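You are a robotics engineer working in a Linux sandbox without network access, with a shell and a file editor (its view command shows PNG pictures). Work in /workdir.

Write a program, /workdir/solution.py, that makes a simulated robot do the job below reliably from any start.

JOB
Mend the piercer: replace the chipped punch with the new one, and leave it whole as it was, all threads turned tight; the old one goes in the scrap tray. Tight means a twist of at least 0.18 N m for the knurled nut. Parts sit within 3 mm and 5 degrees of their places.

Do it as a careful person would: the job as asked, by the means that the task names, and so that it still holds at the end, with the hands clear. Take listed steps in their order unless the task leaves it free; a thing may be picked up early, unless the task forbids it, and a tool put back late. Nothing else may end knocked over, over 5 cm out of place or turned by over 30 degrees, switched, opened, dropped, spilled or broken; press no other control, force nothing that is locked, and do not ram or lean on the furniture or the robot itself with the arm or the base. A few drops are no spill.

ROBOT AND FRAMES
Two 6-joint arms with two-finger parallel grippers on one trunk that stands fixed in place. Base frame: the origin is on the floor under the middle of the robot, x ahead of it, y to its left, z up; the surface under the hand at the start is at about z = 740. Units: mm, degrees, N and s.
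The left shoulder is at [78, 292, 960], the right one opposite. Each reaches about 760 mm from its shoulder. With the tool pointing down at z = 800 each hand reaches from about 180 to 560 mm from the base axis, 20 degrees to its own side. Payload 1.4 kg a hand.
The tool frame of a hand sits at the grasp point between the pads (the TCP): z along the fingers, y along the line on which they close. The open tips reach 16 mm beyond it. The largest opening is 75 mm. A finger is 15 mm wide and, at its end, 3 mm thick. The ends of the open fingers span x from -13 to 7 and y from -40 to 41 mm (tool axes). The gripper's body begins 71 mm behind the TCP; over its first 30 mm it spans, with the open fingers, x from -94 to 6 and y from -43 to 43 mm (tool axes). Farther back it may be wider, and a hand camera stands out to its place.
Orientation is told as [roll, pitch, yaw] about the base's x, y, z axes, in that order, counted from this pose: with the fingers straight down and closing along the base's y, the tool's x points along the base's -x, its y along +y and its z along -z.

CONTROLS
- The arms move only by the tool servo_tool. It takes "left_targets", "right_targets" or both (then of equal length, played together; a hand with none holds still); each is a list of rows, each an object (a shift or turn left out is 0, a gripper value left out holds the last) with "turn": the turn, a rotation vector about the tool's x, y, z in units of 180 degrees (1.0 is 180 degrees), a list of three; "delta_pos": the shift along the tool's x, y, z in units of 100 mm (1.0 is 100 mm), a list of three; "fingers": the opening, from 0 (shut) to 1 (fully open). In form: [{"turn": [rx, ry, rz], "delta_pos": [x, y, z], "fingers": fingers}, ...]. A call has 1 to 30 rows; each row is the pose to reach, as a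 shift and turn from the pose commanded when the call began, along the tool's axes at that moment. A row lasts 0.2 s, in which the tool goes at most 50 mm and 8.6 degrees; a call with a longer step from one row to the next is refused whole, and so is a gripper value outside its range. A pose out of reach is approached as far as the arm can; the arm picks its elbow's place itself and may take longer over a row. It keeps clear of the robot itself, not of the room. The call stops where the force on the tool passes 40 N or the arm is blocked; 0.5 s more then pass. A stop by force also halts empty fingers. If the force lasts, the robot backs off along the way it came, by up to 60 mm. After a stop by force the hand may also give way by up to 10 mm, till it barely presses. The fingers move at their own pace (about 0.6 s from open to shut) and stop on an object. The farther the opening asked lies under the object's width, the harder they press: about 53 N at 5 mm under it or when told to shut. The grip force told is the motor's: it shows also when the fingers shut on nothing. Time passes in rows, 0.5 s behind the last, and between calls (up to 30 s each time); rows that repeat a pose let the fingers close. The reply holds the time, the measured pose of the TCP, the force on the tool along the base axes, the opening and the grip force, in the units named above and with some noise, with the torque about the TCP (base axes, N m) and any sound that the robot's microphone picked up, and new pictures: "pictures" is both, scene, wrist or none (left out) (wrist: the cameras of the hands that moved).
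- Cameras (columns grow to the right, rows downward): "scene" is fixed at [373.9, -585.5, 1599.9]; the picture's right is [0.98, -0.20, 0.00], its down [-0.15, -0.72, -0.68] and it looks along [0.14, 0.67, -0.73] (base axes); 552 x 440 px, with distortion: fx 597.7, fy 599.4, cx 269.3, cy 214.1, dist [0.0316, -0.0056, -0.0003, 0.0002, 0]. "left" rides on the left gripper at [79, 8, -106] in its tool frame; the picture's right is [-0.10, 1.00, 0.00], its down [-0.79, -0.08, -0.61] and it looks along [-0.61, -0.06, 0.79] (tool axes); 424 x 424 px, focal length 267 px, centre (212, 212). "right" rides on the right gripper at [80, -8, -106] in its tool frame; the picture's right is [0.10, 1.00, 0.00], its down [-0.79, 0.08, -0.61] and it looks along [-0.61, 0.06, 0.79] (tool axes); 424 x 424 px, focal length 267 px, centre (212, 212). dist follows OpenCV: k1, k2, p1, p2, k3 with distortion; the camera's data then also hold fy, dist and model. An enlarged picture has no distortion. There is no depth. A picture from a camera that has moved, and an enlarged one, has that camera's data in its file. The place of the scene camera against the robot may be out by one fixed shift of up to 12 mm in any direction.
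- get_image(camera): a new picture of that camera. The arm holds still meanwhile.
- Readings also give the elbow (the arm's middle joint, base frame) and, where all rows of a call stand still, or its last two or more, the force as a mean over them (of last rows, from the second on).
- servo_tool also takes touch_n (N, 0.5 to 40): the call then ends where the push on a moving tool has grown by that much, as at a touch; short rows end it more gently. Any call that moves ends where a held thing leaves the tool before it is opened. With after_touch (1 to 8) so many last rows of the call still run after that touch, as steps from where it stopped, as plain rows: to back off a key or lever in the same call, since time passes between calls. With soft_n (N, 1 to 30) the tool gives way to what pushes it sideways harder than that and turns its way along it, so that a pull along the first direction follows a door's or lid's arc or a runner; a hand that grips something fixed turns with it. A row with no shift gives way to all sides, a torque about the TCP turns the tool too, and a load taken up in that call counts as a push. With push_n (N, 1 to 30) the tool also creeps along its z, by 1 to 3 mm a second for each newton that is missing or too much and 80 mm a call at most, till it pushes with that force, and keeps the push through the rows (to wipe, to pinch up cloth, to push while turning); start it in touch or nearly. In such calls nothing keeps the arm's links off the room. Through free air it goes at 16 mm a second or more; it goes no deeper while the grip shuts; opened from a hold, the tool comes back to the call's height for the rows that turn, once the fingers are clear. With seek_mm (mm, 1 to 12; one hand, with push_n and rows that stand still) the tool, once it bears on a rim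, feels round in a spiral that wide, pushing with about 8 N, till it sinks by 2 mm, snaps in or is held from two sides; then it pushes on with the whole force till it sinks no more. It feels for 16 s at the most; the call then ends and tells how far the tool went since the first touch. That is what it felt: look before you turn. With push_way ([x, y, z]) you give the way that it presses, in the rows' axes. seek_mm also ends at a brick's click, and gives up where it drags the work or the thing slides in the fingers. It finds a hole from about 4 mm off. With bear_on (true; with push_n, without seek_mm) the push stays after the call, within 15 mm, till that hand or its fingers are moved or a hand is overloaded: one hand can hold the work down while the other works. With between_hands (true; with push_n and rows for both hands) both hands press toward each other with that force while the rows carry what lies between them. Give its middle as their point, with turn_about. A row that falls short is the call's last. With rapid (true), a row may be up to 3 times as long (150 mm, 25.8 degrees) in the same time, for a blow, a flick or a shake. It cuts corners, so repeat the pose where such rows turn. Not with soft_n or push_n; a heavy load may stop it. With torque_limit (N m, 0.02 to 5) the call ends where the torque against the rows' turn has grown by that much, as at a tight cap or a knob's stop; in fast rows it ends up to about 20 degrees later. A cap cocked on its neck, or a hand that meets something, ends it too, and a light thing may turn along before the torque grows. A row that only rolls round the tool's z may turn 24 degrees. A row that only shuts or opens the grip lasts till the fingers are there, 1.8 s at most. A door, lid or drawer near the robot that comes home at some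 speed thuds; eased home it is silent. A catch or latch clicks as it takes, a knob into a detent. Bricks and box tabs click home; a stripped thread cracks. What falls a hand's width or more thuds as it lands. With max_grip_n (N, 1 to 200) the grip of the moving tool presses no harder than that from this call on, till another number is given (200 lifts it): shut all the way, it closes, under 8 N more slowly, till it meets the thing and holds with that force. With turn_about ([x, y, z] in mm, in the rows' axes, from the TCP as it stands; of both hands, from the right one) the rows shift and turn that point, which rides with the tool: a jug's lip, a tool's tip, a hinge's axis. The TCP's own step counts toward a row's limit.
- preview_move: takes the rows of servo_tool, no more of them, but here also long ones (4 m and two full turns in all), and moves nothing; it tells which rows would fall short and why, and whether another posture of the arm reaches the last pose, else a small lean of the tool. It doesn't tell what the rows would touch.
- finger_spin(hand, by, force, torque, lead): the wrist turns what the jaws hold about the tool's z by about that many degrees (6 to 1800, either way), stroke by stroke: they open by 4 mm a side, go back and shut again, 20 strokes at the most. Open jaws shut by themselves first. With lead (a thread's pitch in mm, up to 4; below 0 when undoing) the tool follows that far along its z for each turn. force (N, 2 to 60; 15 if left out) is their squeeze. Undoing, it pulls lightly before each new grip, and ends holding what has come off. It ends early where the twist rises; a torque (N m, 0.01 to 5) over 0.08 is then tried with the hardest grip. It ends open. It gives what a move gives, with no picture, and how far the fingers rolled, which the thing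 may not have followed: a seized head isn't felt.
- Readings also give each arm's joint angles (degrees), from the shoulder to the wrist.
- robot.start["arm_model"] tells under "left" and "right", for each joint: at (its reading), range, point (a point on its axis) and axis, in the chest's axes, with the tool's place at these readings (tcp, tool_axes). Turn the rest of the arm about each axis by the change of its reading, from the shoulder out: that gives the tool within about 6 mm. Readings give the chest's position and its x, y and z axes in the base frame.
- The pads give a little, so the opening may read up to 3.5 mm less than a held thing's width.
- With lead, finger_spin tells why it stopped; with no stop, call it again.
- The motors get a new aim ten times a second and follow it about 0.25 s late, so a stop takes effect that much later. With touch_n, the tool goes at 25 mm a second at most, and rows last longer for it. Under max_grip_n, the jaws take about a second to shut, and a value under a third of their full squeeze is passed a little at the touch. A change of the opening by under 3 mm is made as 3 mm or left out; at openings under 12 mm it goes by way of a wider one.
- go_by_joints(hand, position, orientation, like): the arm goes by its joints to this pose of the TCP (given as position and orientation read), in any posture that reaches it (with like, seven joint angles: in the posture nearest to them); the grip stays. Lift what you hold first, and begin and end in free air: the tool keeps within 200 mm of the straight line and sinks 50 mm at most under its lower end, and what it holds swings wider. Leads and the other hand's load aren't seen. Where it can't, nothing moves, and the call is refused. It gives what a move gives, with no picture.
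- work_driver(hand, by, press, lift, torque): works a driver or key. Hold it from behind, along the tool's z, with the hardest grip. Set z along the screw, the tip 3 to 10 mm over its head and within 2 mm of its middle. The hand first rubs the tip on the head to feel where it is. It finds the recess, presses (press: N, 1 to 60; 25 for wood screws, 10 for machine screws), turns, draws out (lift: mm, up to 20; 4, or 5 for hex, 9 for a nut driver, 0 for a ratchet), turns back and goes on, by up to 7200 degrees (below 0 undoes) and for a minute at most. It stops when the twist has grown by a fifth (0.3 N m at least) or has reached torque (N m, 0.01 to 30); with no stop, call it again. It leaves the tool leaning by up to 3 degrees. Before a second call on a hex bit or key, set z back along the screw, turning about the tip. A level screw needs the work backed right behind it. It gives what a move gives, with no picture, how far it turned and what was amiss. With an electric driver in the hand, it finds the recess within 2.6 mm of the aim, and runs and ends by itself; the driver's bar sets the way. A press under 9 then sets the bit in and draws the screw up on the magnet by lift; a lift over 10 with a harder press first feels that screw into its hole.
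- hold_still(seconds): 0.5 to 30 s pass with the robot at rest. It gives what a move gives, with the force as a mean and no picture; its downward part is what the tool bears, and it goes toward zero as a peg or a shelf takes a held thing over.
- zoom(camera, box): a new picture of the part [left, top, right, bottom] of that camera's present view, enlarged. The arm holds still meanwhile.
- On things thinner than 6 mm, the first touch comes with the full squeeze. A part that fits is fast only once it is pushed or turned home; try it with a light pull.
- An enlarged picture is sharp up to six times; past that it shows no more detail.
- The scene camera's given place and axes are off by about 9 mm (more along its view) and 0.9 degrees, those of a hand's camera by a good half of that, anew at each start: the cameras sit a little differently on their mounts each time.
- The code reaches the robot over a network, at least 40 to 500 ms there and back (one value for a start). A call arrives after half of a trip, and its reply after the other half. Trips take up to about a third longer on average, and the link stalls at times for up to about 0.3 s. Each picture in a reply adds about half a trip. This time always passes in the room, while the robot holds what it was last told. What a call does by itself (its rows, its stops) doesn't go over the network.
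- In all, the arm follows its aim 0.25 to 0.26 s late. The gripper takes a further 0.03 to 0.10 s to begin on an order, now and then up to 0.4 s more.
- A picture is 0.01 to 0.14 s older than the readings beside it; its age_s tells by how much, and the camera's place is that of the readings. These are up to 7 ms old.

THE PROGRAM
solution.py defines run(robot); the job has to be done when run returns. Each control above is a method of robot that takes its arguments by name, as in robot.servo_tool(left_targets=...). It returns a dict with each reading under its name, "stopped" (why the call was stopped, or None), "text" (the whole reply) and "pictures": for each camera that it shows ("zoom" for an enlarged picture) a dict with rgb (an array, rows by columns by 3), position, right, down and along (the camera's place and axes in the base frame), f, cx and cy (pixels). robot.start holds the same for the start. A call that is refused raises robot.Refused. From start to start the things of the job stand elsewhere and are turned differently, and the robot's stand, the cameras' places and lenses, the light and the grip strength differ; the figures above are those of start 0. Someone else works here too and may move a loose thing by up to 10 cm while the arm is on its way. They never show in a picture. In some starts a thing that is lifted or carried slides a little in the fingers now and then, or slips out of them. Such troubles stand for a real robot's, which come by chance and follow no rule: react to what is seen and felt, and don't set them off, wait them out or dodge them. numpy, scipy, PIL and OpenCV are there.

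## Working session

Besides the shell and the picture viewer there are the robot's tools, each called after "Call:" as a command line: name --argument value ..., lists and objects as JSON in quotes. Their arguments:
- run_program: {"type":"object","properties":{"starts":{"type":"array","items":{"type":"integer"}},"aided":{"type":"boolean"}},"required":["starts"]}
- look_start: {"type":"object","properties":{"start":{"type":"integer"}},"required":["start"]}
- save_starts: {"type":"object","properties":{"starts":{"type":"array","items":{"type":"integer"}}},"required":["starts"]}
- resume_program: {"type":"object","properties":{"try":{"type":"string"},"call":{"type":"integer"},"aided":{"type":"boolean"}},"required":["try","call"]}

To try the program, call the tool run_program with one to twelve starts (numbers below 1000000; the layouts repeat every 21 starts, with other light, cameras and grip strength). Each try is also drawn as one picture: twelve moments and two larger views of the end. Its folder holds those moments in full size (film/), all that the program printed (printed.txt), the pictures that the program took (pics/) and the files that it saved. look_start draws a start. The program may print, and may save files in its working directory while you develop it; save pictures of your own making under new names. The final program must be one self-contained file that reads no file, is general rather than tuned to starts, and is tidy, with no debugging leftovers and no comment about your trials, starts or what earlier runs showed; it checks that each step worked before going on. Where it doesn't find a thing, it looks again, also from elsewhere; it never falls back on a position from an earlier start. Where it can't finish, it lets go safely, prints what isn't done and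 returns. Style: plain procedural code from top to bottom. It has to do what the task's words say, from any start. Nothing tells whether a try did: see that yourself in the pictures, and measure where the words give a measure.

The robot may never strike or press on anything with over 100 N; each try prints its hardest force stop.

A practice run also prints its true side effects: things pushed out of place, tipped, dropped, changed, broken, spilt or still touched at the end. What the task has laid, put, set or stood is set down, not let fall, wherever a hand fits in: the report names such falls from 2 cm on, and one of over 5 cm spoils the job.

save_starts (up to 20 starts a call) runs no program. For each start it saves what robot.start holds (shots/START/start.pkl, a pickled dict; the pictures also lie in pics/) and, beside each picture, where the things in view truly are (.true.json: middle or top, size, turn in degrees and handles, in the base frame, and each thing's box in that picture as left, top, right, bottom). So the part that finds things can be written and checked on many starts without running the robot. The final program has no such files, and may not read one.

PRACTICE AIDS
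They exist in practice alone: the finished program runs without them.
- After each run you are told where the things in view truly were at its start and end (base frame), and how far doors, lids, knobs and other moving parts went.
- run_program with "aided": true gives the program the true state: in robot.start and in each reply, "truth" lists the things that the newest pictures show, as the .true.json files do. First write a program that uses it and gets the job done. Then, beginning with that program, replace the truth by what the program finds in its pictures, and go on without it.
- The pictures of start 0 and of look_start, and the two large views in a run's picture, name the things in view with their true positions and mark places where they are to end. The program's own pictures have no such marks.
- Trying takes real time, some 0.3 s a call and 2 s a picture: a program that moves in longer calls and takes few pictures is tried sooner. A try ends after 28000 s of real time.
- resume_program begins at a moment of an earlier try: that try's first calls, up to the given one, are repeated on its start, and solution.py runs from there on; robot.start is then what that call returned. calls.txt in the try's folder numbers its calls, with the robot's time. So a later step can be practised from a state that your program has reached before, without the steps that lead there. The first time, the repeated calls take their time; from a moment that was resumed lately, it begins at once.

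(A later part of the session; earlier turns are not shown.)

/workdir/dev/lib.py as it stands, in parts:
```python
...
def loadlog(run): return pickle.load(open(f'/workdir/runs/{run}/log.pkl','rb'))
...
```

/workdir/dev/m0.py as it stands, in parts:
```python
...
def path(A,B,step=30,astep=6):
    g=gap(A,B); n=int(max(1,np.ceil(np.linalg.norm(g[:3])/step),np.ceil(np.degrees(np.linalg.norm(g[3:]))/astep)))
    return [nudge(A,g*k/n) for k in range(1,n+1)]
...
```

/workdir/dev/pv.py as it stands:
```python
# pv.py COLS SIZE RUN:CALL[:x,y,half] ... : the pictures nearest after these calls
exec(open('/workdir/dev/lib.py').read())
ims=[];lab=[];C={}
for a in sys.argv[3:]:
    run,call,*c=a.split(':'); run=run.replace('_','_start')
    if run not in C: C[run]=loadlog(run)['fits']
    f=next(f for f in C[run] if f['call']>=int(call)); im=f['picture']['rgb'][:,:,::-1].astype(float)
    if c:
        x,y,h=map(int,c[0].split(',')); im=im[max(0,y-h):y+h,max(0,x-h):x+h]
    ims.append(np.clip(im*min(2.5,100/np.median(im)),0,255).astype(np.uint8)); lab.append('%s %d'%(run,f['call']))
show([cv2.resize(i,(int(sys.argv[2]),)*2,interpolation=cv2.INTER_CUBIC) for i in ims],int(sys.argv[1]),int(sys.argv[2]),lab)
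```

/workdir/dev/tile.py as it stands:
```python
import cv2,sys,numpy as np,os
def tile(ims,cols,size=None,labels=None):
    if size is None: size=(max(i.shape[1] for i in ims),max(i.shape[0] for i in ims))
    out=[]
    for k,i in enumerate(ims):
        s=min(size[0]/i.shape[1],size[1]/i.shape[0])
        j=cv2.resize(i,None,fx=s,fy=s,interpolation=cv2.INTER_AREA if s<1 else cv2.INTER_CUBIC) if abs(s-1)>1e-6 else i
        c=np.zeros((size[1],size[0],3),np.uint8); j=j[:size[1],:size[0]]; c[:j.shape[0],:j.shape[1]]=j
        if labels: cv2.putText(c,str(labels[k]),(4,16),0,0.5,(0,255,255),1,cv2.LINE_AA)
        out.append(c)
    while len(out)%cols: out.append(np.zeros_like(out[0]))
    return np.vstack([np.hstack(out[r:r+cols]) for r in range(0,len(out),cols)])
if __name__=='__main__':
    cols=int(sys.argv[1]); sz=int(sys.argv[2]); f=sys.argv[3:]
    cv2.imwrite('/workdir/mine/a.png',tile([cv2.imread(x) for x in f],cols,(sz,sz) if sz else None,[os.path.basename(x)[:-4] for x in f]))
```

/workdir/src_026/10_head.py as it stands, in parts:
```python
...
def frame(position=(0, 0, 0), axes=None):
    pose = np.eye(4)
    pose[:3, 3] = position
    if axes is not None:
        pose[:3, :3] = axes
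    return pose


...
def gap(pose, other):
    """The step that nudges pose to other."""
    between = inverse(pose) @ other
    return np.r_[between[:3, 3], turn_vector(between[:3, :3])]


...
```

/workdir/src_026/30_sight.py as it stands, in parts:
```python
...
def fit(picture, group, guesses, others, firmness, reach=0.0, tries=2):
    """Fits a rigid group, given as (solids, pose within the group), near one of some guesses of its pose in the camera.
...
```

View /workdir/mine/a.png

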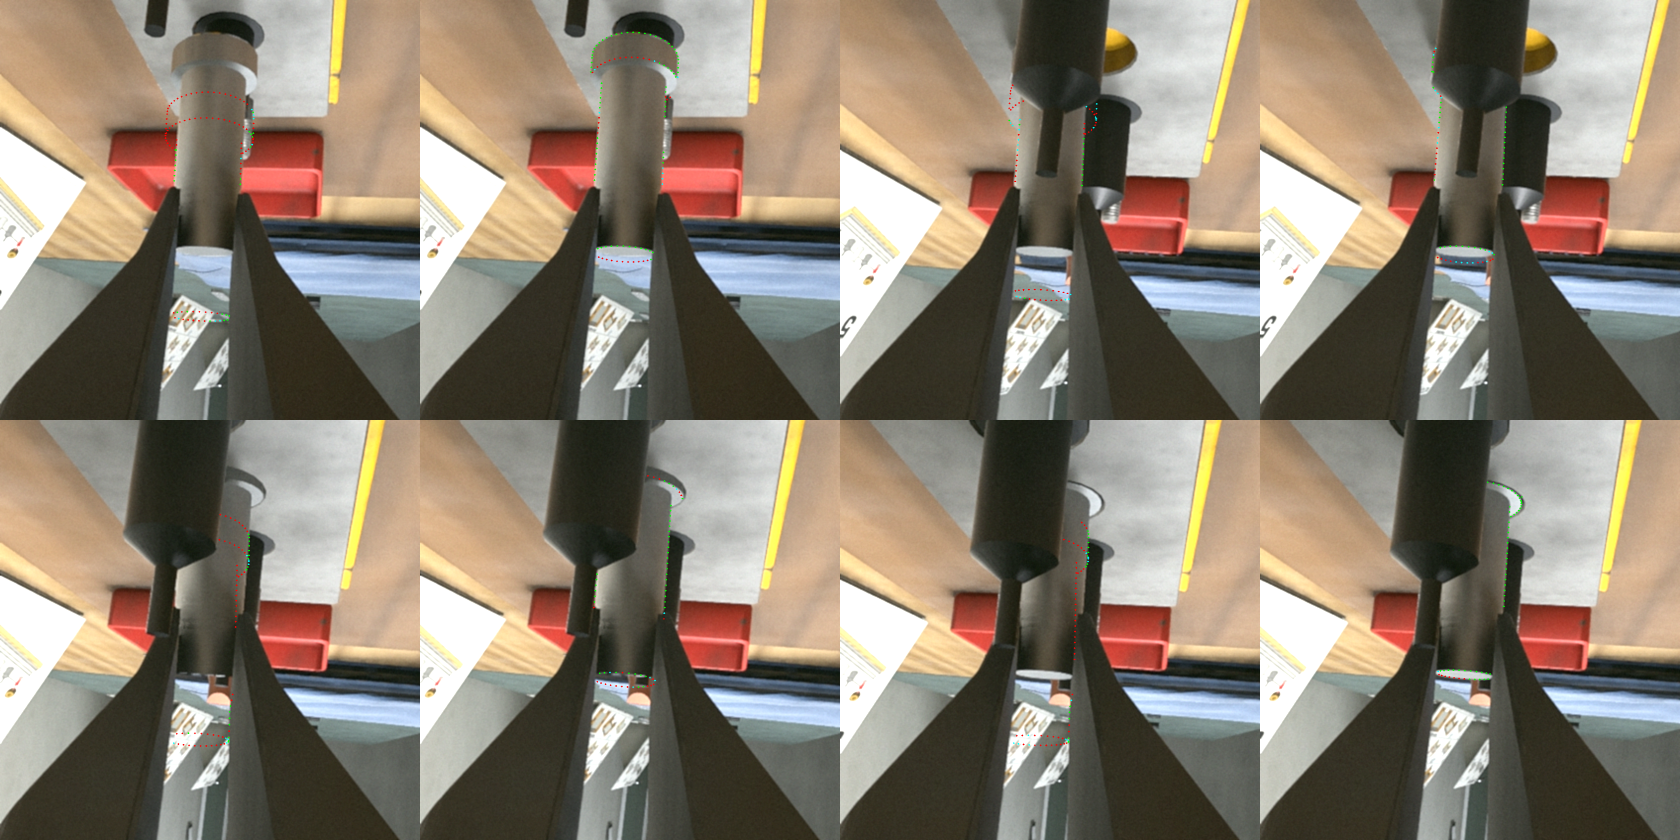

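```bash
cd /workdir && for s in 46 48 57 58; do echo == $s; grep -B7 -A3 "MISSED" runs/026_start$s/all.txt | grep -v short | cut -c1-170; done; python3 - <<'E'
import re,glob,collections
c=collections.Counter()
for f in sorted(glob.glob('/workdir/runs/02[256]_*/log.txt')):
    n=0
    for l in open(f):
        if '] stroke ' in l: n+=1
        elif '] put ' in l or 'MISSED' in l:
            if n: c[n]+=1
            n=0
print(sorted(c.items()))
E
```

```text
== 46
[390]   fit#140 HOLDER sc 0.75 n 491 [-2.1 -6.2  2.8 -0.3  0.2 -0.2]
[390]   fit#141 PLATE sc 0.90 n 205 [ 0.2  0.5  0.1  0.   0.  -0.1]
[390] confirm plate 0.9 [-123.86   -0.8    -0.38] lean 0
[393]   fit#142 HOLDER sc 0.76 n 308 [-0.2 -1.1 -1.2 -0.  -0.5  0.2]
[393]   fit#143 PLATE sc 0.06 n 261 [ -7.9 -10.2   4.2  -0.5  -0.1  -2. ]
[393] confirm plate 0.06 [-131.9   -10.94    3.81] lean 1
[393] MISSED the plate is not where it was
[397]   fit#144 HOLDER sc 0.78 n 656 [ 1.2  2.6  1.5  0.1 -0.5 -0.2]
--
[408] confirm plate 0.89 [-72.24  41.    -1.05] lean 0
[408] close in [1.98 1.82 0.32] [-0.18  0.32  0.45]
[411]   fit#153 HOLDER sc 0.73 n 448 [ 0.2  0.1  0.6  0.2 -0.7  0.2]
[411]   fit#154 PLATE sc 0.88 n 207 [ 0.2 -0.1 -0.1 -0.2 -0.1  0.1]
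[411] confirm plate 0.88 [-72.05  40.9   -1.18] lean 0
[411] close in [-0.64  0.53  0.28] [0.11 0.04 0.02]
[415] MISSED the plate has been raked free
[419]   fit#155 HOLDER sc 0.75 n 757 [ 3.5 -0.3  2.  -0.2 -0.4  0.4]
== 48
[268] close in [-0.87 -0.08 -0.76] [-0.18 -0.01 -0.01]
[271] pulled 12 36.52725254221069 4.602818159173239 24.6
[276]   fit#92 HOLDER sc 0.49 n 536 [ 0.  -0.9 -0.4 -0.5  0.2  0.1]
[276]   fit#93 HOLDER sc 0.49 n 538 [ 0.  -1.2 -0.3 -0.7  0.2  0.1]
[276]   fit#94 NUT sc 0.05 n 135 [-0. -0. -0.  0. -0.  0.]
[276] confirm left nut 0.05 [-0.02 84.02 36.5 ] lean 0
[276] MISSED the left nut is not where it was
[280]   fit#95 HOLDER sc 0.75 n 856 [-2.1  0.1  0.7 -0.5 -0.4  0.3]
--
[318] confirm right nut 0.5 [-121.4  -160.63   -1.76] lean 0
[320] set down [-0.62  1.92  3.36] [-2.2, -1.6, 5.7]
[325]   fit#119 HOLDER sc 0.68 n 279 [-7.1  1.   4.2  1.8  0.5  0.3]
[325]   fit#120 NUT sc 0.31 n 101 [-5.6 -6.4  0.1 -0.   0.  -0. ]
[325] confirm left nut 0.31 [-116.52 -231.08    4.79] lean 0
[325] MISSED the left nut is not where it was
[328]   fit#121 HOLDER sc 0.74 n 438 [ 5.5  4.2  2.4  1.  -1.4  0.8]
[328]   fit#122 STAND sc 0.95 n 108 [ 0.2  1.5 -0.  -0.  -0.   0.2]
--
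[333]   fit#126 HOLDER sc 0.79 n 730 [ 1.7 -4.9  0.4 -0.1 -1.2 -0.6]
[333]   fit#127 NUT sc 0.75 n 141 [-0.1  0.3  1.6 -0.1  0.2  0. ]
[333] confirm left nut 0.75 [-117.52 -229.83    1.5 ] lean 0
[336]   fit#128 HOLDER sc 0.80 n 542 [-1.4  0.5 -0.3  0.1 -1.5  0.2]
[336]   fit#129 NUT sc 0.09 n 144 [ 9.6 -9.6  2.3  0.  -0.   0. ]
[336] confirm left nut 0.09 [-105.75 -236.63    3.78] lean 0
[336] MISSED the left nut is not where it was
[340]   fit#130 HOLDER sc 0.73 n 448 [ 1.3  4.2 -1.2  0.8 -1.1  0.7]
== 57
[150] confirm right nut 0.69 [ -0.03 -84.02  37.2 ] lean 0
[150] close in [-0.73  0.73  1.1 ] [ 0.11 -0.32 -0.07]
[153] pulled 12 37.19662165123523 2.000259305572513 24.9
[157]   fit#60 HOLDER sc 0.59 n 496 [ 1.3 -2.3 -0.2  0.1  0.  -0.2]
[157]   fit#61 NUT sc 0.11 n 135 [-0.   0.1  0.3 -0.1 -0.   0. ]
[157] confirm right nut 0.11 [  0.05 -83.97  37.52] lean 0
[157] MISSED the right nut is not where it was
== 58
[433]   fit#163 HOLDER sc 0.76 n 125 [-1.  -5.5 -1.2 -0.7 -0.1 -0.1]
[433]   fit#164 NUT sc 0.66 n 143 [1.1 1.5 0.1 0.2 0.2 0. ]
[433] confirm left nut 0.66 [-114.48  162.55   -0.23] lean 0
[433] close in [-0.42  0.43 -0.96] [ 0.19 -0.1   0.4 ]
[434] convey [(-119, 164, 15), (-96, 148, 16), (-73, 132, 16), (-50, 116, 46), (-27, 101, 59), (-4, 85, 59)]
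[436] STOPPED servo_tool stopped in row 8 (left hand): the held thing left the tool; the commanded pose is now the measured one
[436] MISSED the left nut has slipped
[441]   fit#165 HOLDER sc 0.76 n 742 [ 4.5  1.3  1.9  0.5 -0.6  0.3]
--
[446]   fit#171 HOLDER sc 0.80 n 705 [ 0.4  2.2 -0.1  0.  -0.7  0.3]
[446]   fit#172 NUT sc 0.74 n 135 [-0.3  0.2  0.3  0.   0.   0. ]
[446] confirm left nut 0.74 [-75.08 139.94   2.24] lean 0
[449]   fit#173 HOLDER sc 0.80 n 376 [ 0.2  0.7 -0.8  0.2 -0.6  0.1]
[449]   fit#174 NUT sc 0.03 n 135 [-5.1  1.5 -0.3  0.   0.  -0. ]
[449] confirm left nut 0.03 [-79.59 142.68   1.91] lean 0
[449] MISSED the left nut is not where it was
[453]   fit#175 HOLDER sc 0.78 n 680 [ 1.1 -2.3 -0.3  0.2 -0.1 -0.2]
[(1, 1), (2, 77), (3, 19), (4, 5), (5, 2), (9, 1), (35, 1)]
```

```bash
cd /workdir && python3 dev/pv.py 4 400 026_46:390 026_46:393 026_46:397 026_48:276 026_48:280 026_48:325 026_48:333 026_48:336 026_48:340 026_57:157 026_58:449 026_58:453; grep -A14 "MISSED" runs/026_start48/log.txt | cut -c1-170 | head -50; grep -A8 "MISSED" runs/026_start57/log.txt | cut -c1-170
```

```text
[276 t638 w889] MISSED the left nut is not where it was
[280 t648 w898] on seat? left nut 0.07 [ 0.01 84.01 30.29]
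[282 t652 w904] search left nut 0.51 from [-26.14 135.94  12.67] at [-28.38 146.34  18.59] lean 91
[284 t655 w909] search left nut 0.15 from [-47.62  45.51  16.56] at [-29.5   61.87   6.36] lean 40
[286 t659 w914] search left nut 0.0 from [-47.55  98.21  14.68] at [-25.1   92.34   1.28] lean 47
[288 t663 w919] search left nut 0.0 from [-47.55  13.04  16.3 ] at [-27.4   20.41   3.44] lean 49
[290 t667 w925] search left nut 0.05 from [-3.32 81.86 29.55] at [ -5.53 101.1   38.14] lean 106
[290 t667 w938] plan left nut stood_up [-0.6   0.43] right lean 91 tilt 40 yaw 69
[320 t748 w1020] set down [-0.62  1.92  3.36] [-2.2, -1.6, 5.7]
[325 t754 w1027] MISSED the left nut is not where it was
[330 t764 w1045] search left nut 0.59 from [-116.05 -234.61   12.67] at [-117.14 -230.14    7.46] lean 1
[330 t764 w1050] plan left nut aside [0.79] right lean 0 tilt 40 yaw 15
[336 t780 w1064] MISSED the left nut is not where it was
[342 t790 w1075] search left nut 0.63 from [ -70.39 -262.18   12.67] at [ -71.99 -253.05    9.94] lean 2
[342 t790 w1080] plan left nut aside [0.79] right lean 0 tilt 35 yaw 15
[367 t847 w1137] set down [2.01 4.14 2.04] [-0.6, -1.8, 3.5]
[372 t854 w1144] put left nut loose [-113.64  165.07    3.83] lean 0
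[372 t854 w1144] plan plate aside [0.62] right lean 0 tilt 35 yaw 90
[390 t889 w1187] set down [ 1.68  1.61 -1.12] [-0.2, -1.7, 1.0]
[395 t896 w1194] put plate loose [-122.4     3.24   -0.08] lean 0
[395 t896 w1199] plan chipped punch in_the_tray [0.7] left lean 0 tilt 25 yaw -60
[415 t942 w1241] set down [ 3.08  0.14 -0.34] [-2.0, 0.0, 5.9]
[420 t948 w1246] put chipped punch loose [ 34.27 207.77   3.8 ] lean 0
[420 t948 w1257] plan new punch on_the_holder [0.75] right lean 0 tilt 25 yaw 15
[452 t1020 w1310] stroke new punch 4 lag [ 0.3  -1.42 -1.  ] off [ 2.14 -3.21  2.95] F [-0.1, 0.4, -1.1]
[457 t1026 w1317] stroke new punch 4 lag [-0.26  1.32  2.17] off [-0.47  1.14  5.6 ] F [-0.3, 0.3, -0.9]
[462 t1034 w1328] stroke new punch -12 lag [0.42 0.55 3.69] off [ 0.59  0.9  -7.78] F [-2.4, -2.8, 2.7]
[157 t325 w450] MISSED the right nut is not where it was
[162 t334 w458] on seat? right nut 0.17 [ -0.01 -84.    33.18]
[164 t337 w464] search right nut 0.52 from [-11.69 -88.27  30.  ] at [-14.74 -90.23  44.78] lean 90
[166 t340 w469] search right nut 0.0 from [-34.84 -36.22  12.67] at [-27.24 -34.92   2.16] lean 48
[168 t344 w473] search right nut 0.05 from [ -47.62 -106.77   23.59] at [-31.5  -99.64  21.08] lean 103
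[170 t347 w479] search right nut 0.21 from [-47.55  40.1   14.86] at [-31.18  28.93   6.29] lean 59
[172 t351 w486] search right nut 0.52 from [ -3.92 -83.49  30.55] at [-14.16 -90.5   44.19] lean 90
[172 t351 w497] plan right nut stood_up [-0.38  0.62] right lean 90 tilt 40 yaw 11
[202 t419 w567] set down [0.33 0.21 1.9 ] [-2.5, -2.5, 6.3]
```

View /workdir/mine/a.png

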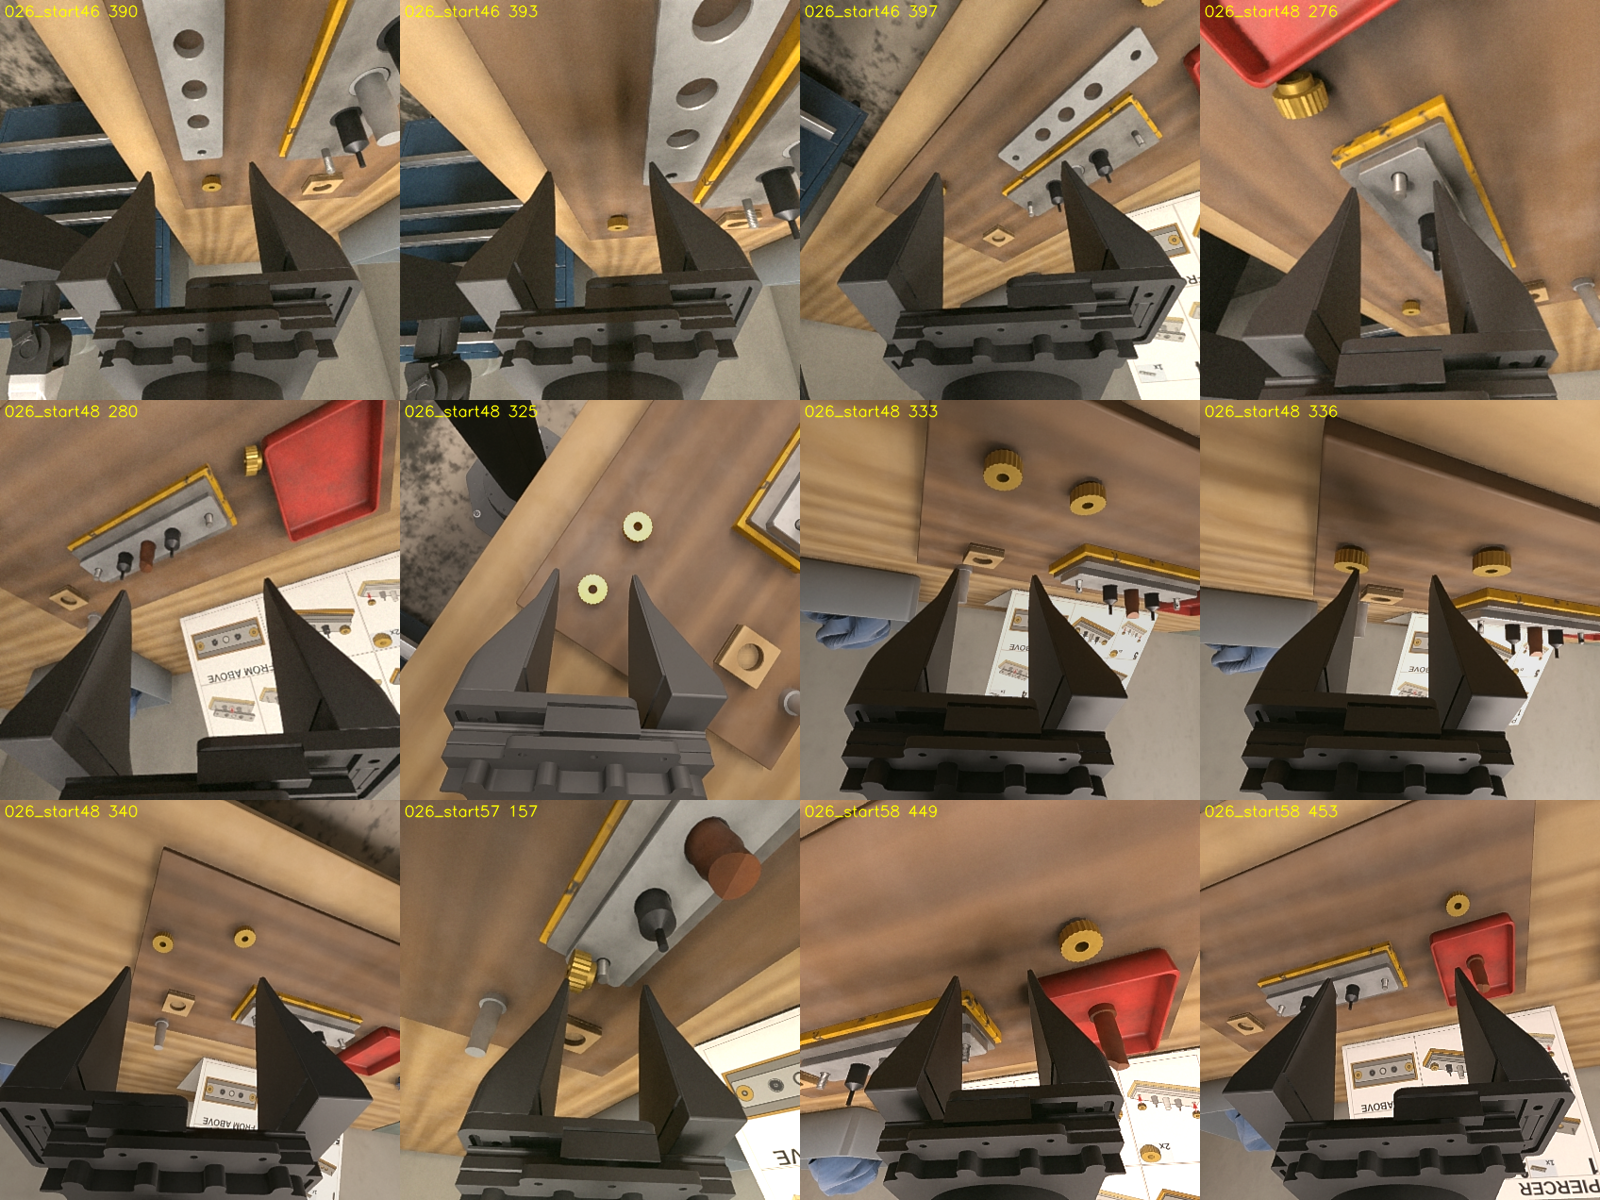

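```bash
cd /workdir && cat > dev/a31.py <<'E'
exec(open('/workdir/dev/lib.py').read())
for run,a,b,h in (('026_start57',146,158,None),('026_start48',264,277,None)):
    L=loadlog(run)['log']
    for k in range(a,b):
        n,kw,r=L[k]
        h='right' if '57' in run else 'left'
        if h+'_position' in r: print(k+1,n,kw,r['t'],r[h+'_position'],r[h+'_orientation'],r[h+'_gripper_width'],r[h+'_force'],r.get('stopped'))
    print()
E
python3 dev/a31.py; grep -h "pulled\|off after" runs/026_*/all.txt | cut -c1-80 | awk '{printf "%s %s %s %.1f %.1f %s | ", $1,$2,$3,$4,$5,$6; if ($2=="off") print ""}'
```

```text
148 servo_tool {} 306.3 [500.1, -63.9, 810.0] [-1.8, -10.2, -62.9] 41.7 [-0.2, -0.8, 0.4] None
149 hold_still {'seconds': 0.5} 307.4 [500.1, -64.0, 809.8] [-1.8, -10.2, -62.9] 41.7 [0.3, 0.3, 0.6] None
151 servo_tool {'max_grip_n': 40} 309.2 [500.3, -63.4, 807.8] [-1.8, -10.2, -62.9] 24.9 [-1.8, -1.4, 1.8] None
152 servo_tool {} 314.8 [506.1, -67.7, 816.9] [1.6, -10.0, 116.6] 24.9 [-2.6, -1.3, 1.5] None
153 servo_tool {} 316.2 [500.8, -71.2, 819.2] [3.1, -9.8, 116.4] 24.9 [0.5, 0.6, -0.9] None
154 servo_tool {} 317.2 [501.7, -70.9, 822.7] [2.5, -9.8, 116.5] 41.7 [0.5, 0.4, -1.1] None
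155 servo_tool {} 323.8 [502.1, -63.9, 823.1] [-1.8, -9.9, -62.7] 42.0 [1.7, 0.4, 7.2] None
156 hold_still {'seconds': 0.5} 324.8 [502.1, -63.9, 823.1] [-1.8, -9.9, -62.7] 41.7 [1.2, 0.4, 6.0] None
158 servo_tool {} 327.5 [504.1, -63.4, 847.7] [-2.1, -9.9, -62.7] 41.7 [-0.7, -0.4, -1.3] None

265 servo_tool {} 609.5 [503.0, 107.3, 813.5] [6.8, -11.0, 64.8] 41.6 [0.8, -0.8, -1.9] None
266 servo_tool {} 616.2 [506.5, 111.8, 810.4] [-5.7, -8.6, -113.3] 41.6 [-0.4, 0.6, 1.4] None
267 hold_still {'seconds': 0.5} 617.4 [506.4, 111.7, 810.3] [-5.7, -8.6, -113.3] 41.6 [0.1, 0.5, 0.3] None
269 servo_tool {'max_grip_n': 40} 619.8 [505.9, 111.7, 803.8] [-6.0, -8.6, -113.4] 24.6 [-4.8, 1.5, -0.8] None
270 servo_tool {} 625.8 [506.1, 106.7, 812.6] [5.6, -11.3, 64.7] 24.6 [-3.2, 0.0, -0.2] None
271 servo_tool {} 627.9 [503.2, 105.9, 817.6] [6.5, -11.3, 64.7] 24.6 [1.6, -0.6, -1.5] None
272 servo_tool {} 629.0 [502.4, 106.7, 817.6] [6.7, -11.4, 64.6] 41.6 [-1.7, 1.2, 0.7] None
273 servo_tool {} 635.7 [505.4, 113.2, 811.9] [-5.7, -8.3, -113.2] 41.6 [-2.0, 0.4, 0.7] None
274 servo_tool {} 636.6 [505.4, 113.2, 811.9] [-5.7, -8.3, -113.3] 41.6 [-0.9, 0.5, -1.1] None
275 hold_still {'seconds': 0.5} 637.9 [505.4, 113.1, 811.8] [-5.7, -8.3, -113.3] 41.6 [-1.4, 1.0, -0.9] None
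277 servo_tool {} 642.7 [505.7, 113.2, 855.3] [-5.3, -8.4, -113.7] 41.6 [1.0, -0.9, 0.7] None

[139] pulled 11 35.8 1.7 24.9 | [146] pulled 12 36.4 14.2 24.9 | [146] off after 12.0 36.4  | 
[246] pulled 10 35.6 1.6 24.4 | [254] pulled 11 36.3 1.3 24.4 | [261] pulled 12 36.9 10.8 24.4 | [261] off after 12.0 36.9  | 
[129] pulled 11 35.6 2.0 24.8 | [137] pulled 12 36.3 15.1 24.8 | [137] off after 12.0 36.3  | 
[239] pulled 11 35.9 2.5 24.5 | [247] pulled 12 36.4 8.0 24.5 | [247] off after 12.0 36.4  | 
[123] pulled 11 35.5 2.0 24.6 | [131] pulled 12 36.0 9.7 24.6 | [131] off after 12.0 36.0  | 
[251] pulled 15 35.7 1.5 25.2 | [258] pulled 16 36.0 1.6 24.6 | [265] pulled 17 36.4 1.5 25.0 | [272] pulled 18 36.8 1.5 25.2 | [279] pulled 19 37.2 10.2 24.6 | [279] off after 19.0 37.2  | 
[136] pulled 11 35.6 1.5 25.2 | [144] pulled 12 36.4 17.6 24.4 | [144] off after 12.0 36.4  | 
[243] pulled 10 35.8 1.5 24.4 | [251] pulled 11 36.1 1.9 24.4 | [258] pulled 12 36.7 6.3 24.4 | [266] pulled 13 37.0 12.2 24.4 | [266] off after 13.0 37.0  | 
[143] pulled 11 36.0 1.9 24.6 | [151] pulled 12 36.6 11.5 24.6 | [151] off after 12.0 36.6  | 
[264] pulled 11 36.0 0.7 24.4 | [271] pulled 12 36.5 4.6 24.6 | [147] pulled 15 35.5 1.6 24.9 | [154] pulled 16 35.9 1.8 25.2 | [161] pulled 17 36.3 2.5 24.6 | [168] pulled 18 36.7 1.9 24.9 | [175] pulled 19 37.1 13.4 24.9 | [175] off after 19.0 37.1  | 
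[268] pulled 10 35.6 1.4 24.6 | [275] pulled 11 36.2 0.6 24.6 | [282] pulled 12 36.9 12.6 24.6 | [282] off after 12.0 36.9  | 
[153] pulled 16 35.9 1.8 25.3 | [160] pulled 17 36.3 1.9 24.5 | [167] pulled 18 36.6 1.8 24.9 | [174] pulled 19 37.1 14.1 25.1 | [174] off after 19.0 37.1  | 
[275] pulled 10 35.7 2.3 24.5 | [283] pulled 11 36.2 0.7 24.5 | [291] pulled 12 36.8 8.4 24.5 | [291] off after 12.0 36.8  | 
[161] pulled 17 35.6 1.6 24.7 | [168] pulled 18 35.9 1.8 25.0 | [175] pulled 19 36.3 1.8 25.3 | [182] pulled 20 36.7 2.0 24.7 | [189] pulled 21 37.0 11.1 24.8 | [189] off after 21.0 37.0  | 
[289] pulled 10 35.6 0.9 24.5 | [297] pulled 11 36.2 0.7 24.5 | [304] pulled 12 36.9 11.5 24.6 | [304] off after 12.0 36.9  | 
[143] pulled 12 36.1 9.2 24.6 | [143] off after 12.0 36.1  | 
[262] pulled 10 35.9 1.5 24.8 | [281] pulled 11 36.9 1.1 24.8 | [301] pulled 12 37.6 11.9 24.6 | [301] off after 12.0 37.6  | 
[136] pulled 11 36.1 0.7 24.6 | [153] pulled 12 37.2 2.0 24.9 | [323] pulled 11 36.0 1.1 24.6 | [331] pulled 12 36.7 8.0 24.3 | [331] off after 12.0 36.7  | 
[139] pulled 15 35.9 1.7 24.6 | [146] pulled 16 36.3 1.9 24.6 | [153] pulled 17 36.7 0.9 24.4 | [160] pulled 18 37.1 14.0 24.9 | [160] off after 18.0 37.1  | 
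[266] pulled 10 35.8 0.6 24.4 | [274] pulled 11 36.4 1.4 24.4 | [282] pulled 12 37.0 15.2 24.4 | [282] off after 12.0 37.0  | 
[155] pulled 14 35.8 2.4 24.8 | [162] pulled 15 36.2 2.3 24.4 | [169] pulled 16 36.5 1.8 24.4 | [176] pulled 17 37.0 2.6 24.4 | [183] pulled 18 37.4 10.8 24.4 | [183] off after 18.0 37.4  | 
[303] pulled 15 35.7 1.6 24.4 | [310] pulled 16 36.2 3.0 24.4 | [317] pulled 17 36.7 1.2 24.4 | [324] pulled 18 37.0 15.5 24.4 | [324] off after 18.0 37.0  | 
```

```bash
cd /workdir
cat > dev/a32.py <<'E'
exec(open('/workdir/dev/lib.py').read())
for d in sorted(glob.glob('/workdir/runs/02[56]_*')):
    run=os.path.basename(d); F=loadlog(run)['fits']; sc=[]
    for k,f in enumerate(F):
        if f['reach']==6 and f['name'] in('NUT','PLATE','NEW_PUNCH','OLD_PUNCH') and abs(np.trace(f['firmness'][:3,:3])-(2/25+1/4))<1e-3:
            s=f['found']['score']*min(1,f['found']['count']/40); sc.append(s)
            if s<0.6:
                p=f['picture']; up=np.array([p[a][2] for a in('right','down','along')]); g=f['guess'][0]
                C=np.linalg.inv(f['firmness']); C[:3,:3]*=3; C[3:,3:]*=4
                r=fit(p,f['group'],[frame(-up*z)@g for z in (0,8,16,24)],f['others'],np.linalg.inv(C),10,6)
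                d1=gap(g,f['found']['pose']);d2=gap(g,r['pose']); d1[3:]*=57.3; d2[3:]*=57.3
                if run!='026_start54' or k<165: print(run,f['call'],f['name'],'%.2f'%s,d1.round(1),'-> %.2f'%(r['score']*min(1,r['count']/40)),d2.round(1),flush=True)
            if run=='026_start54' and k>165: break
E
timeout 570 python3 dev/a32.py
```

```text
025_start21 393 NEW_PUNCH 0.22 [ 3.2 -0.7 -3.5 -1.2  5.8 -0. ] -> 0.69 [ -4.6   0.8 -15.3   1.1  -0.4   0. ]
025_start21 716 NUT 0.57 [ 0.8  0.1  0.2  0.  -2.3  0. ] -> 0.57 [ 1.   0.  -0.1 -0.  -2.5  0. ]
025_start21 755 NUT 0.53 [-1.  -0.1  0.3 -0.4  1.  -0. ] -> 0.53 [-1.2 -0.1  0.3 -0.5  1.  -0. ]
025_start24 366 OLD_PUNCH 0.55 [ 1.4  0.   0.8 -1.5 -1.3  0. ] -> 0.53 [ 1.9 -0.1  0.6 -2.4 -2.1 -0. ]
025_start26 399 OLD_PUNCH 0.54 [ 1.2 -0.5 -3.3 -1.   2.1  0. ] -> 0.52 [ 1.5 -0.6 -3.8 -2.   2.3  0. ]
025_start26 681 NEW_PUNCH 0.55 [ 0.6  0.5 -1.1  0.2  0.9 -0. ] -> 0.56 [ 0.7  0.5 -1.2  0.3  1.  -0. ]
025_start26 728 NEW_PUNCH 0.53 [-0.7 -0.   1.2 -0.2 -1.2 -0. ] -> 0.53 [-0.7 -0.   1.2 -0.2 -1.2 -0. ]
025_start26 733 NEW_PUNCH 0.53 [-0.  -0.   0.   0.  -0.1  0. ] -> 0.54 [ 0.  -0.  -0.   0.1 -0.   0. ]
025_start26 738 NEW_PUNCH 0.56 [ 0.2 -0.  -0.3  0.   0.3  0. ] -> 0.58 [ 2.1 -0.3 -3.3  0.6  2.6  0. ]
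025_start28 415 NEW_PUNCH 0.55 [-0.7 -0.3  0.9 -0.7 -0.9  0. ] -> 0.55 [-0.7 -0.3  0.9 -0.8 -0.9  0. ]
025_start28 420 NEW_PUNCH 0.57 [ 2.2 -0.3 -5.7  0.4  2.   0. ] -> 0.57 [ 2.3 -0.3 -5.8  0.4  2.1  0. ]
025_start28 430 NEW_PUNCH 0.56 [ 1.6 -0.4 -2.6  0.1  3.4  0. ] -> 0.56 [ 1.6 -0.4 -2.7  0.2  3.6  0. ]
025_start28 732 NUT 0.57 [-0.3  0.  -0.2 -0.2  3.6 -0. ] -> 0.57 [-0.4 -0.  -0.2 -0.3  3.7  0. ]
025_start28 742 NUT 0.51 [-0.8 -0.1  0.2 -0.4  0.9  0. ] -> 0.52 [-0.8 -0.1  0.2 -0.5  0.9  0. ]
025_start31 386 OLD_PUNCH 0.56 [ 0.3 -0.   0.2  0.6 -2.5  0. ] -> 0.56 [ 0.5 -0.1 -0.6  0.9 -0.7  0. ]
025_start32 414 NEW_PUNCH 0.32 [ 1.  -0.4  2.8 -0.5  0.4 -0. ] -> 0.36 [-2.3 -0.9 -4.9 -0.8  1.5 -0. ]
025_start32 475 NEW_PUNCH 0.52 [-0.8 -0.2  1.2 -0.6 -1.6 -0. ] -> 0.46 [ 0.3 -0.4  0.1 -1.  -1.3 -0. ]
025_start32 480 NEW_PUNCH 0.46 [ 2.2 -0.2 -3.2  0.   2.8  0. ] -> 0.45 [ 2.3 -0.2 -3.3 -0.1  2.8  0. ]
025_start32 485 NEW_PUNCH 0.43 [-0.1 -0.1 -0.2 -0.4  0.6  0. ] -> 0.49 [ 0.3 -0.  -0.8  0.4  1.6  0. ]
025_start32 490 NEW_PUNCH 0.49 [ 0.4 -0.2 -0.6  0.8  1.2  0. ] -> 0.48 [ 0.4 -0.1 -0.6  0.8  1.2  0. ]
025_start39 825 NUT 0.53 [-0.5  0.2  4.4 -0.4  0.1 -0. ] -> 0.55 [-0.6  0.1  4.6 -1.   0.2 -0. ]
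025_start40 501 NEW_PUNCH 0.32 [ 1.8 -0.6  5.1 -0.1 -0.7 -0. ] -> 0.38 [ 2.8 -1.2  9.6 -0.4 -1.   0. ]
025_start40 534 NEW_PUNCH 0.34 [-1.8  0.5  0.1  0.2  0.8 -0. ] -> 0.34 [-1.8  0.5  0.1  0.3  0.8 -0. ]
025_start40 559 NEW_PUNCH 0.60 [ 1.3 -0.2 -0.6 -0.2 -0.7 -0. ] -> 0.60 [ 1.3 -0.2 -0.6 -0.3 -0.8  0. ]
025_start40 564 NEW_PUNCH 0.60 [-0.3 -0.1  0.4 -0.2 -0.5 -0. ] -> 0.60 [-0.3 -0.1  0.4 -0.2 -0.6 -0. ]
025_start40 569 NEW_PUNCH 0.55 [ 1.7 -0.1 -2.3  0.6  3.1  0. ] -> 0.55 [ 1.7 -0.1 -2.3  0.7  3.1  0. ]
026_start43 304 OLD_PUNCH 0.54 [ 1.5 -0.3  1.   0.5 -3.4  0. ] -> 0.52 [ 1.9 -0.3  0.8  0.6 -3.7  0. ]
026_start43 339 NEW_PUNCH 0.54 [-2.   0.1  1.   0.3  1.1  0. ] -> 0.60 [-0.7  0.2  0.5  0.2 -1.6 -0. ]
026_start44 334 OLD_PUNCH 0.55 [-0.3 -0.1  0.7 -0.8  1.6 -0. ] -> 0.55 [-0.3 -0.1  0.7 -1.4  0.9  0. ]
026_start46 370 NEW_PUNCH 0.51 [-0.2  0.2 -0.2  1.1  1.2 -0. ] -> 0.70 [-0.  -0.1 -0.2 -0.4  0.4 -0. ]
026_start50 340 OLD_PUNCH 0.54 [ 0.4  0.1  1.2  0.3 -2.9 -0. ] -> 0.58 [ 0.7  0.1  1.   0.  -3.5 -0. ]
026_start50 364 NEW_PUNCH 0.49 [ 0.  -0.1  0.6  0.  -1.5 -0. ] -> 0.49 [ 0.  -0.1  0.6  0.  -1.6  0. ]
026_start50 374 NEW_PUNCH 0.39 [-0.4 -0.1 -0.4  0.2  2.   0. ] -> 0.25 [ -1.1  -1.6 -15.9   1.3  -3.5  -0. ]
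026_start50 379 NEW_PUNCH 0.49 [ 0.5  0.1  0.2  0.2 -1.1 -0. ] -> 0.47 [ -7.2  -1.8 -25.3  -2.3  -8.7  -0.1]
026_start50 384 NEW_PUNCH 0.44 [ 0.7 -0.  -0.2 -0.4  1.   0. ] -> 0.40 [ -0.3  -3.2 -17.1  -1.    0.8   0. ]
026_start50 389 NEW_PUNCH 0.42 [-2.8 -0.   0.3  0.1 -0.6 -0. ] -> 0.42 [ 2.9 -0.   0.1  0.3 -1.1 -0. ]
026_start50 394 NEW_PUNCH 0.50 [ 0.4 -0.2 -0.1  0.   0.2  0. ] -> 0.49 [ 0.4 -0.2 -0.1  0.   0.5  0. ]
026_start50 399 NEW_PUNCH 0.57 [ 0.   0.1  0.   0.1 -0.3 -0. ] -> 0.58 [ 0.1  0.1  0.   0.2 -0.3 -0. ]
026_start50 404 NEW_PUNCH 0.49 [ 0.5 -0.3 -0.1 -0.9  0.5  0. ] -> 0.48 [ 0.5 -0.3 -0.1 -1.   0.3  0. ]
026_start50 409 NEW_PUNCH 0.47 [ 0.5  0.3  0.2  0.2 -0.6 -0. ] -> 0.42 [ 5.4  0.4 -0.1  0.7 -0.8 -0. ]
026_start51 374 NEW_PUNCH 0.45 [-2.8  0.1  1.2 -0.3 -0.1  0. ] -> 0.44 [-2.9  0.1  1.2 -0.3  0.2  0. ]
026_start54 361 OLD_PUNCH 0.54 [ 0.7  0.1  1.  -1.6 -0.2  0. ] -> 0.59 [ 0.1  0.3  2.9  0.4 -4.   0. ]
026_start54 387 NEW_PUNCH 0.23 [ 2.8 -0.8 -1.5 -0.8 -3.2 -0. ] -> 0.61 [ -0.2  -0.6 -16.8  -0.4  -3.    0. ]
026_start54 392 NEW_PUNCH 0.27 [ 1.4 -0.3 -6.9 -0.3 -2.2  0. ] -> 0.60 [  0.   -0.2 -16.3   0.3  -4.3  -0. ]
026_start54 397 NEW_PUNCH 0.32 [-4.  -1.8 -2.4 -0.1 -3.7 -0. ] -> 0.77 [  1.3  -0.  -19.   -0.4   2.8   0. ]
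026_start54 402 NEW_PUNCH 0.29 [ 1.2 -1.1 -4.7  0.1 -2.9  0. ] -> 0.75 [ -1.8   0.5 -18.6  -0.1   6.1   0. ]
026_start54 407 NEW_PUNCH 0.30 [ 3.1  0.6 -4.4  0.2 -2.4  0. ] -> 0.77 [ -3.2   0.6 -18.3   0.1   7.5  -0. ]
026_start54 412 NEW_PUNCH 0.24 [ 0.8 -2.2 -4.9  0.6  2.3 -0. ] -> 0.77 [ -4.2   0.6 -18.1   0.2   8.4   0. ]
026_start54 417 NEW_PUNCH 0.25 [-0.3 -2.4 -2.  -1.2 -3.1 -0. ] -> 0.76 [ -4.5   0.6 -18.    0.3   8.6  -0. ]
026_start54 422 NEW_PUNCH 0.26 [ 1.8 -2.2 -0.  -1.  -6.4  0. ] -> 0.63 [ -5.7   0.3 -14.7   1.   -1.    0. ]
026_start58 372 NEW_PUNCH 0.58 [-0.   0.2  0.3  0.4 -0.3  0. ] -> 0.58 [-0.1  0.2  0.4  0.3 -0.3 -0. ]
026_start59 382 OLD_PUNCH 0.60 [-2.1 -0.4 -2.6 -0.4 -1.9 -0. ] -> 0.60 [ 1.  -0.6 -5.  -0.8 -4.6  0. ]
026_start59 410 NEW_PUNCH 0.57 [-0.4  0.3  0.8  0.4 -0.7  0. ] -> 0.57 [-0.5  0.3  0.8  0.4 -0.8 -0. ]
```

```bash
cd /workdir && grep -h "plan new punch\|stroke new" runs/026_start50/log.txt | cut -c1-160; python3 dev/pv.py 4 400 026_50:364 026_50:369 026_50:374 026_50:379 026_50:384 026_50:394 026_50:404 026_50:409; grep -h "plan new punch" runs/026_*/log.txt | cut -c1-120
```

```text
[347 t816 w1128] plan new punch on_the_holder [0.62] left lean 0 tilt 40 yaw -45
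[369 t864 w1176] stroke new punch 4 lag [-0.86 -0.06 -0.61] off [0.39 0.77 2.2 ] F [0.2, 0.5, -0.4]
[374 t873 w1191] stroke new punch -12 lag [ 2.33 -0.38 10.83] off [ 2.2  -0.16 -0.91] F [-0.3, 1.2, 5.7]
[379 t882 w1207] stroke new punch -12 lag [ 0.15 -0.62 11.35] off [ 0.36 -0.93  0.03] F [0.1, 0.8, 5.7]
[384 t890 w1221] stroke new punch -12 lag [ 1.52 -0.35 11.73] off [ 1.71 -2.38 -0.74] F [-0.8, 1.1, 5.2]
[389 t899 w1235] stroke new punch -12 lag [ 3.18 -1.98 11.56] off [3.97 1.75 0.09] F [-1.2, -0.4, 5.1]
[394 t908 w1245] stroke new punch 4 lag [-3.28  1.84  0.9 ] off [-5.55  1.09  3.97] F [0.4, -0.1, -1.0]
[399 t915 w1253] stroke new punch 4 lag [-2.56  0.95 -0.34] off [-4.84  0.86  3.38] F [0.0, -0.3, -0.7]
[404 t923 w1263] stroke new punch 4 lag [-0.43  0.66  0.31] off [-2.96 -0.55  3.68] F [-0.6, 0.8, -0.3]
[409 t932 w1276] stroke new punch -12 lag [ 1.92 -1.97  3.33] off [-0.12 -2.48 -7.92] F [0.3, 0.7, 2.3]
[323 t777 w1043] plan new punch on_the_holder [0.72] right lean 0 tilt 25 yaw 15
[311 t741 w973] plan new punch on_the_holder [0.69] right lean 0 tilt 30 yaw 15
[341 t734 w1046] plan new punch on_the_holder [0.8] right lean 0 tilt 20 yaw -0
[332 t841 w1104] plan new punch on_the_holder [0.71] right lean 0 tilt 25 yaw 15
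[420 t948 w1257] plan new punch on_the_holder [0.75] right lean 0 tilt 25 yaw 15
[347 t816 w1128] plan new punch on_the_holder [0.62] left lean 0 tilt 40 yaw -45
[353 t796 w1112] plan new punch on_the_holder [0.54] right lean 0 tilt 45 yaw 15
[368 t755 w1080] plan new punch on_the_holder [0.43] right lean 0 tilt 40 yaw 15
[637 t1134 w1721] plan new punch laid_ready [-2.83 -0.59 -0.59] left lean 44 tilt 45 yaw 4
[693 t1235 w1844] plan new punch laid_ready [-2.21  0.63] left lean 48 tilt 40 yaw 11
[710 t1273 w1888] plan new punch laid_ready [-6.81  0.67] left lean 92 tilt 35 yaw -3
[761 t1364 w1993] plan new punch laid_ready [-11.17   0.77] left lean 92 tilt 35 yaw -2
[814 t1456 w2090] plan new punch stood_up [0.84] left lean 54 tilt 30 yaw 34
[867 t1542 w2185] plan new punch stood_up [0.79] left lean 60 tilt 15 yaw 26
[918 t1625 w2277] plan new punch stood_up [0.27] left lean 95 tilt 35 yaw -4
[958 t1692 w2354] plan new punch stood_up [0.79] left lean 61 tilt 40 yaw 25
[1009 t1774 w2446] plan new punch stood_up [0.79] left lean 61 tilt 15 yaw 25
[1058 t1853 w2538] plan new punch laid_ready [-11.46   0.77] left lean 96 tilt 35 yaw 1
[1111 t1947 w2638] plan new punch stood_up [0.82] left lean 60 tilt 35 yaw 27
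[1162 t2028 w2727] plan new punch stood_up [0.84] left lean 56 tilt 30 yaw 31
[1211 t2109 w2828] plan new punch laid_ready [-7.92  0.29] left lean 91 tilt 35 yaw 2
[1264 t2207 w2930] plan new punch stood_up [0.85] left lean 55 tilt 30 yaw 32
[369 t946 w1213] plan new punch on_the_holder [0.79] right lean 0 tilt 25 yaw 0
[396 t823 w1097] plan new punch on_the_holder [0.69] right lean 0 tilt 25 yaw 15
[347 t710 w1007] plan new punch on_the_holder [0.61] right lean 0 tilt 30 yaw 15
[389 t771 w1106] plan new punch on_the_holder [0.65] right lean 0 tilt 30 yaw 15
```

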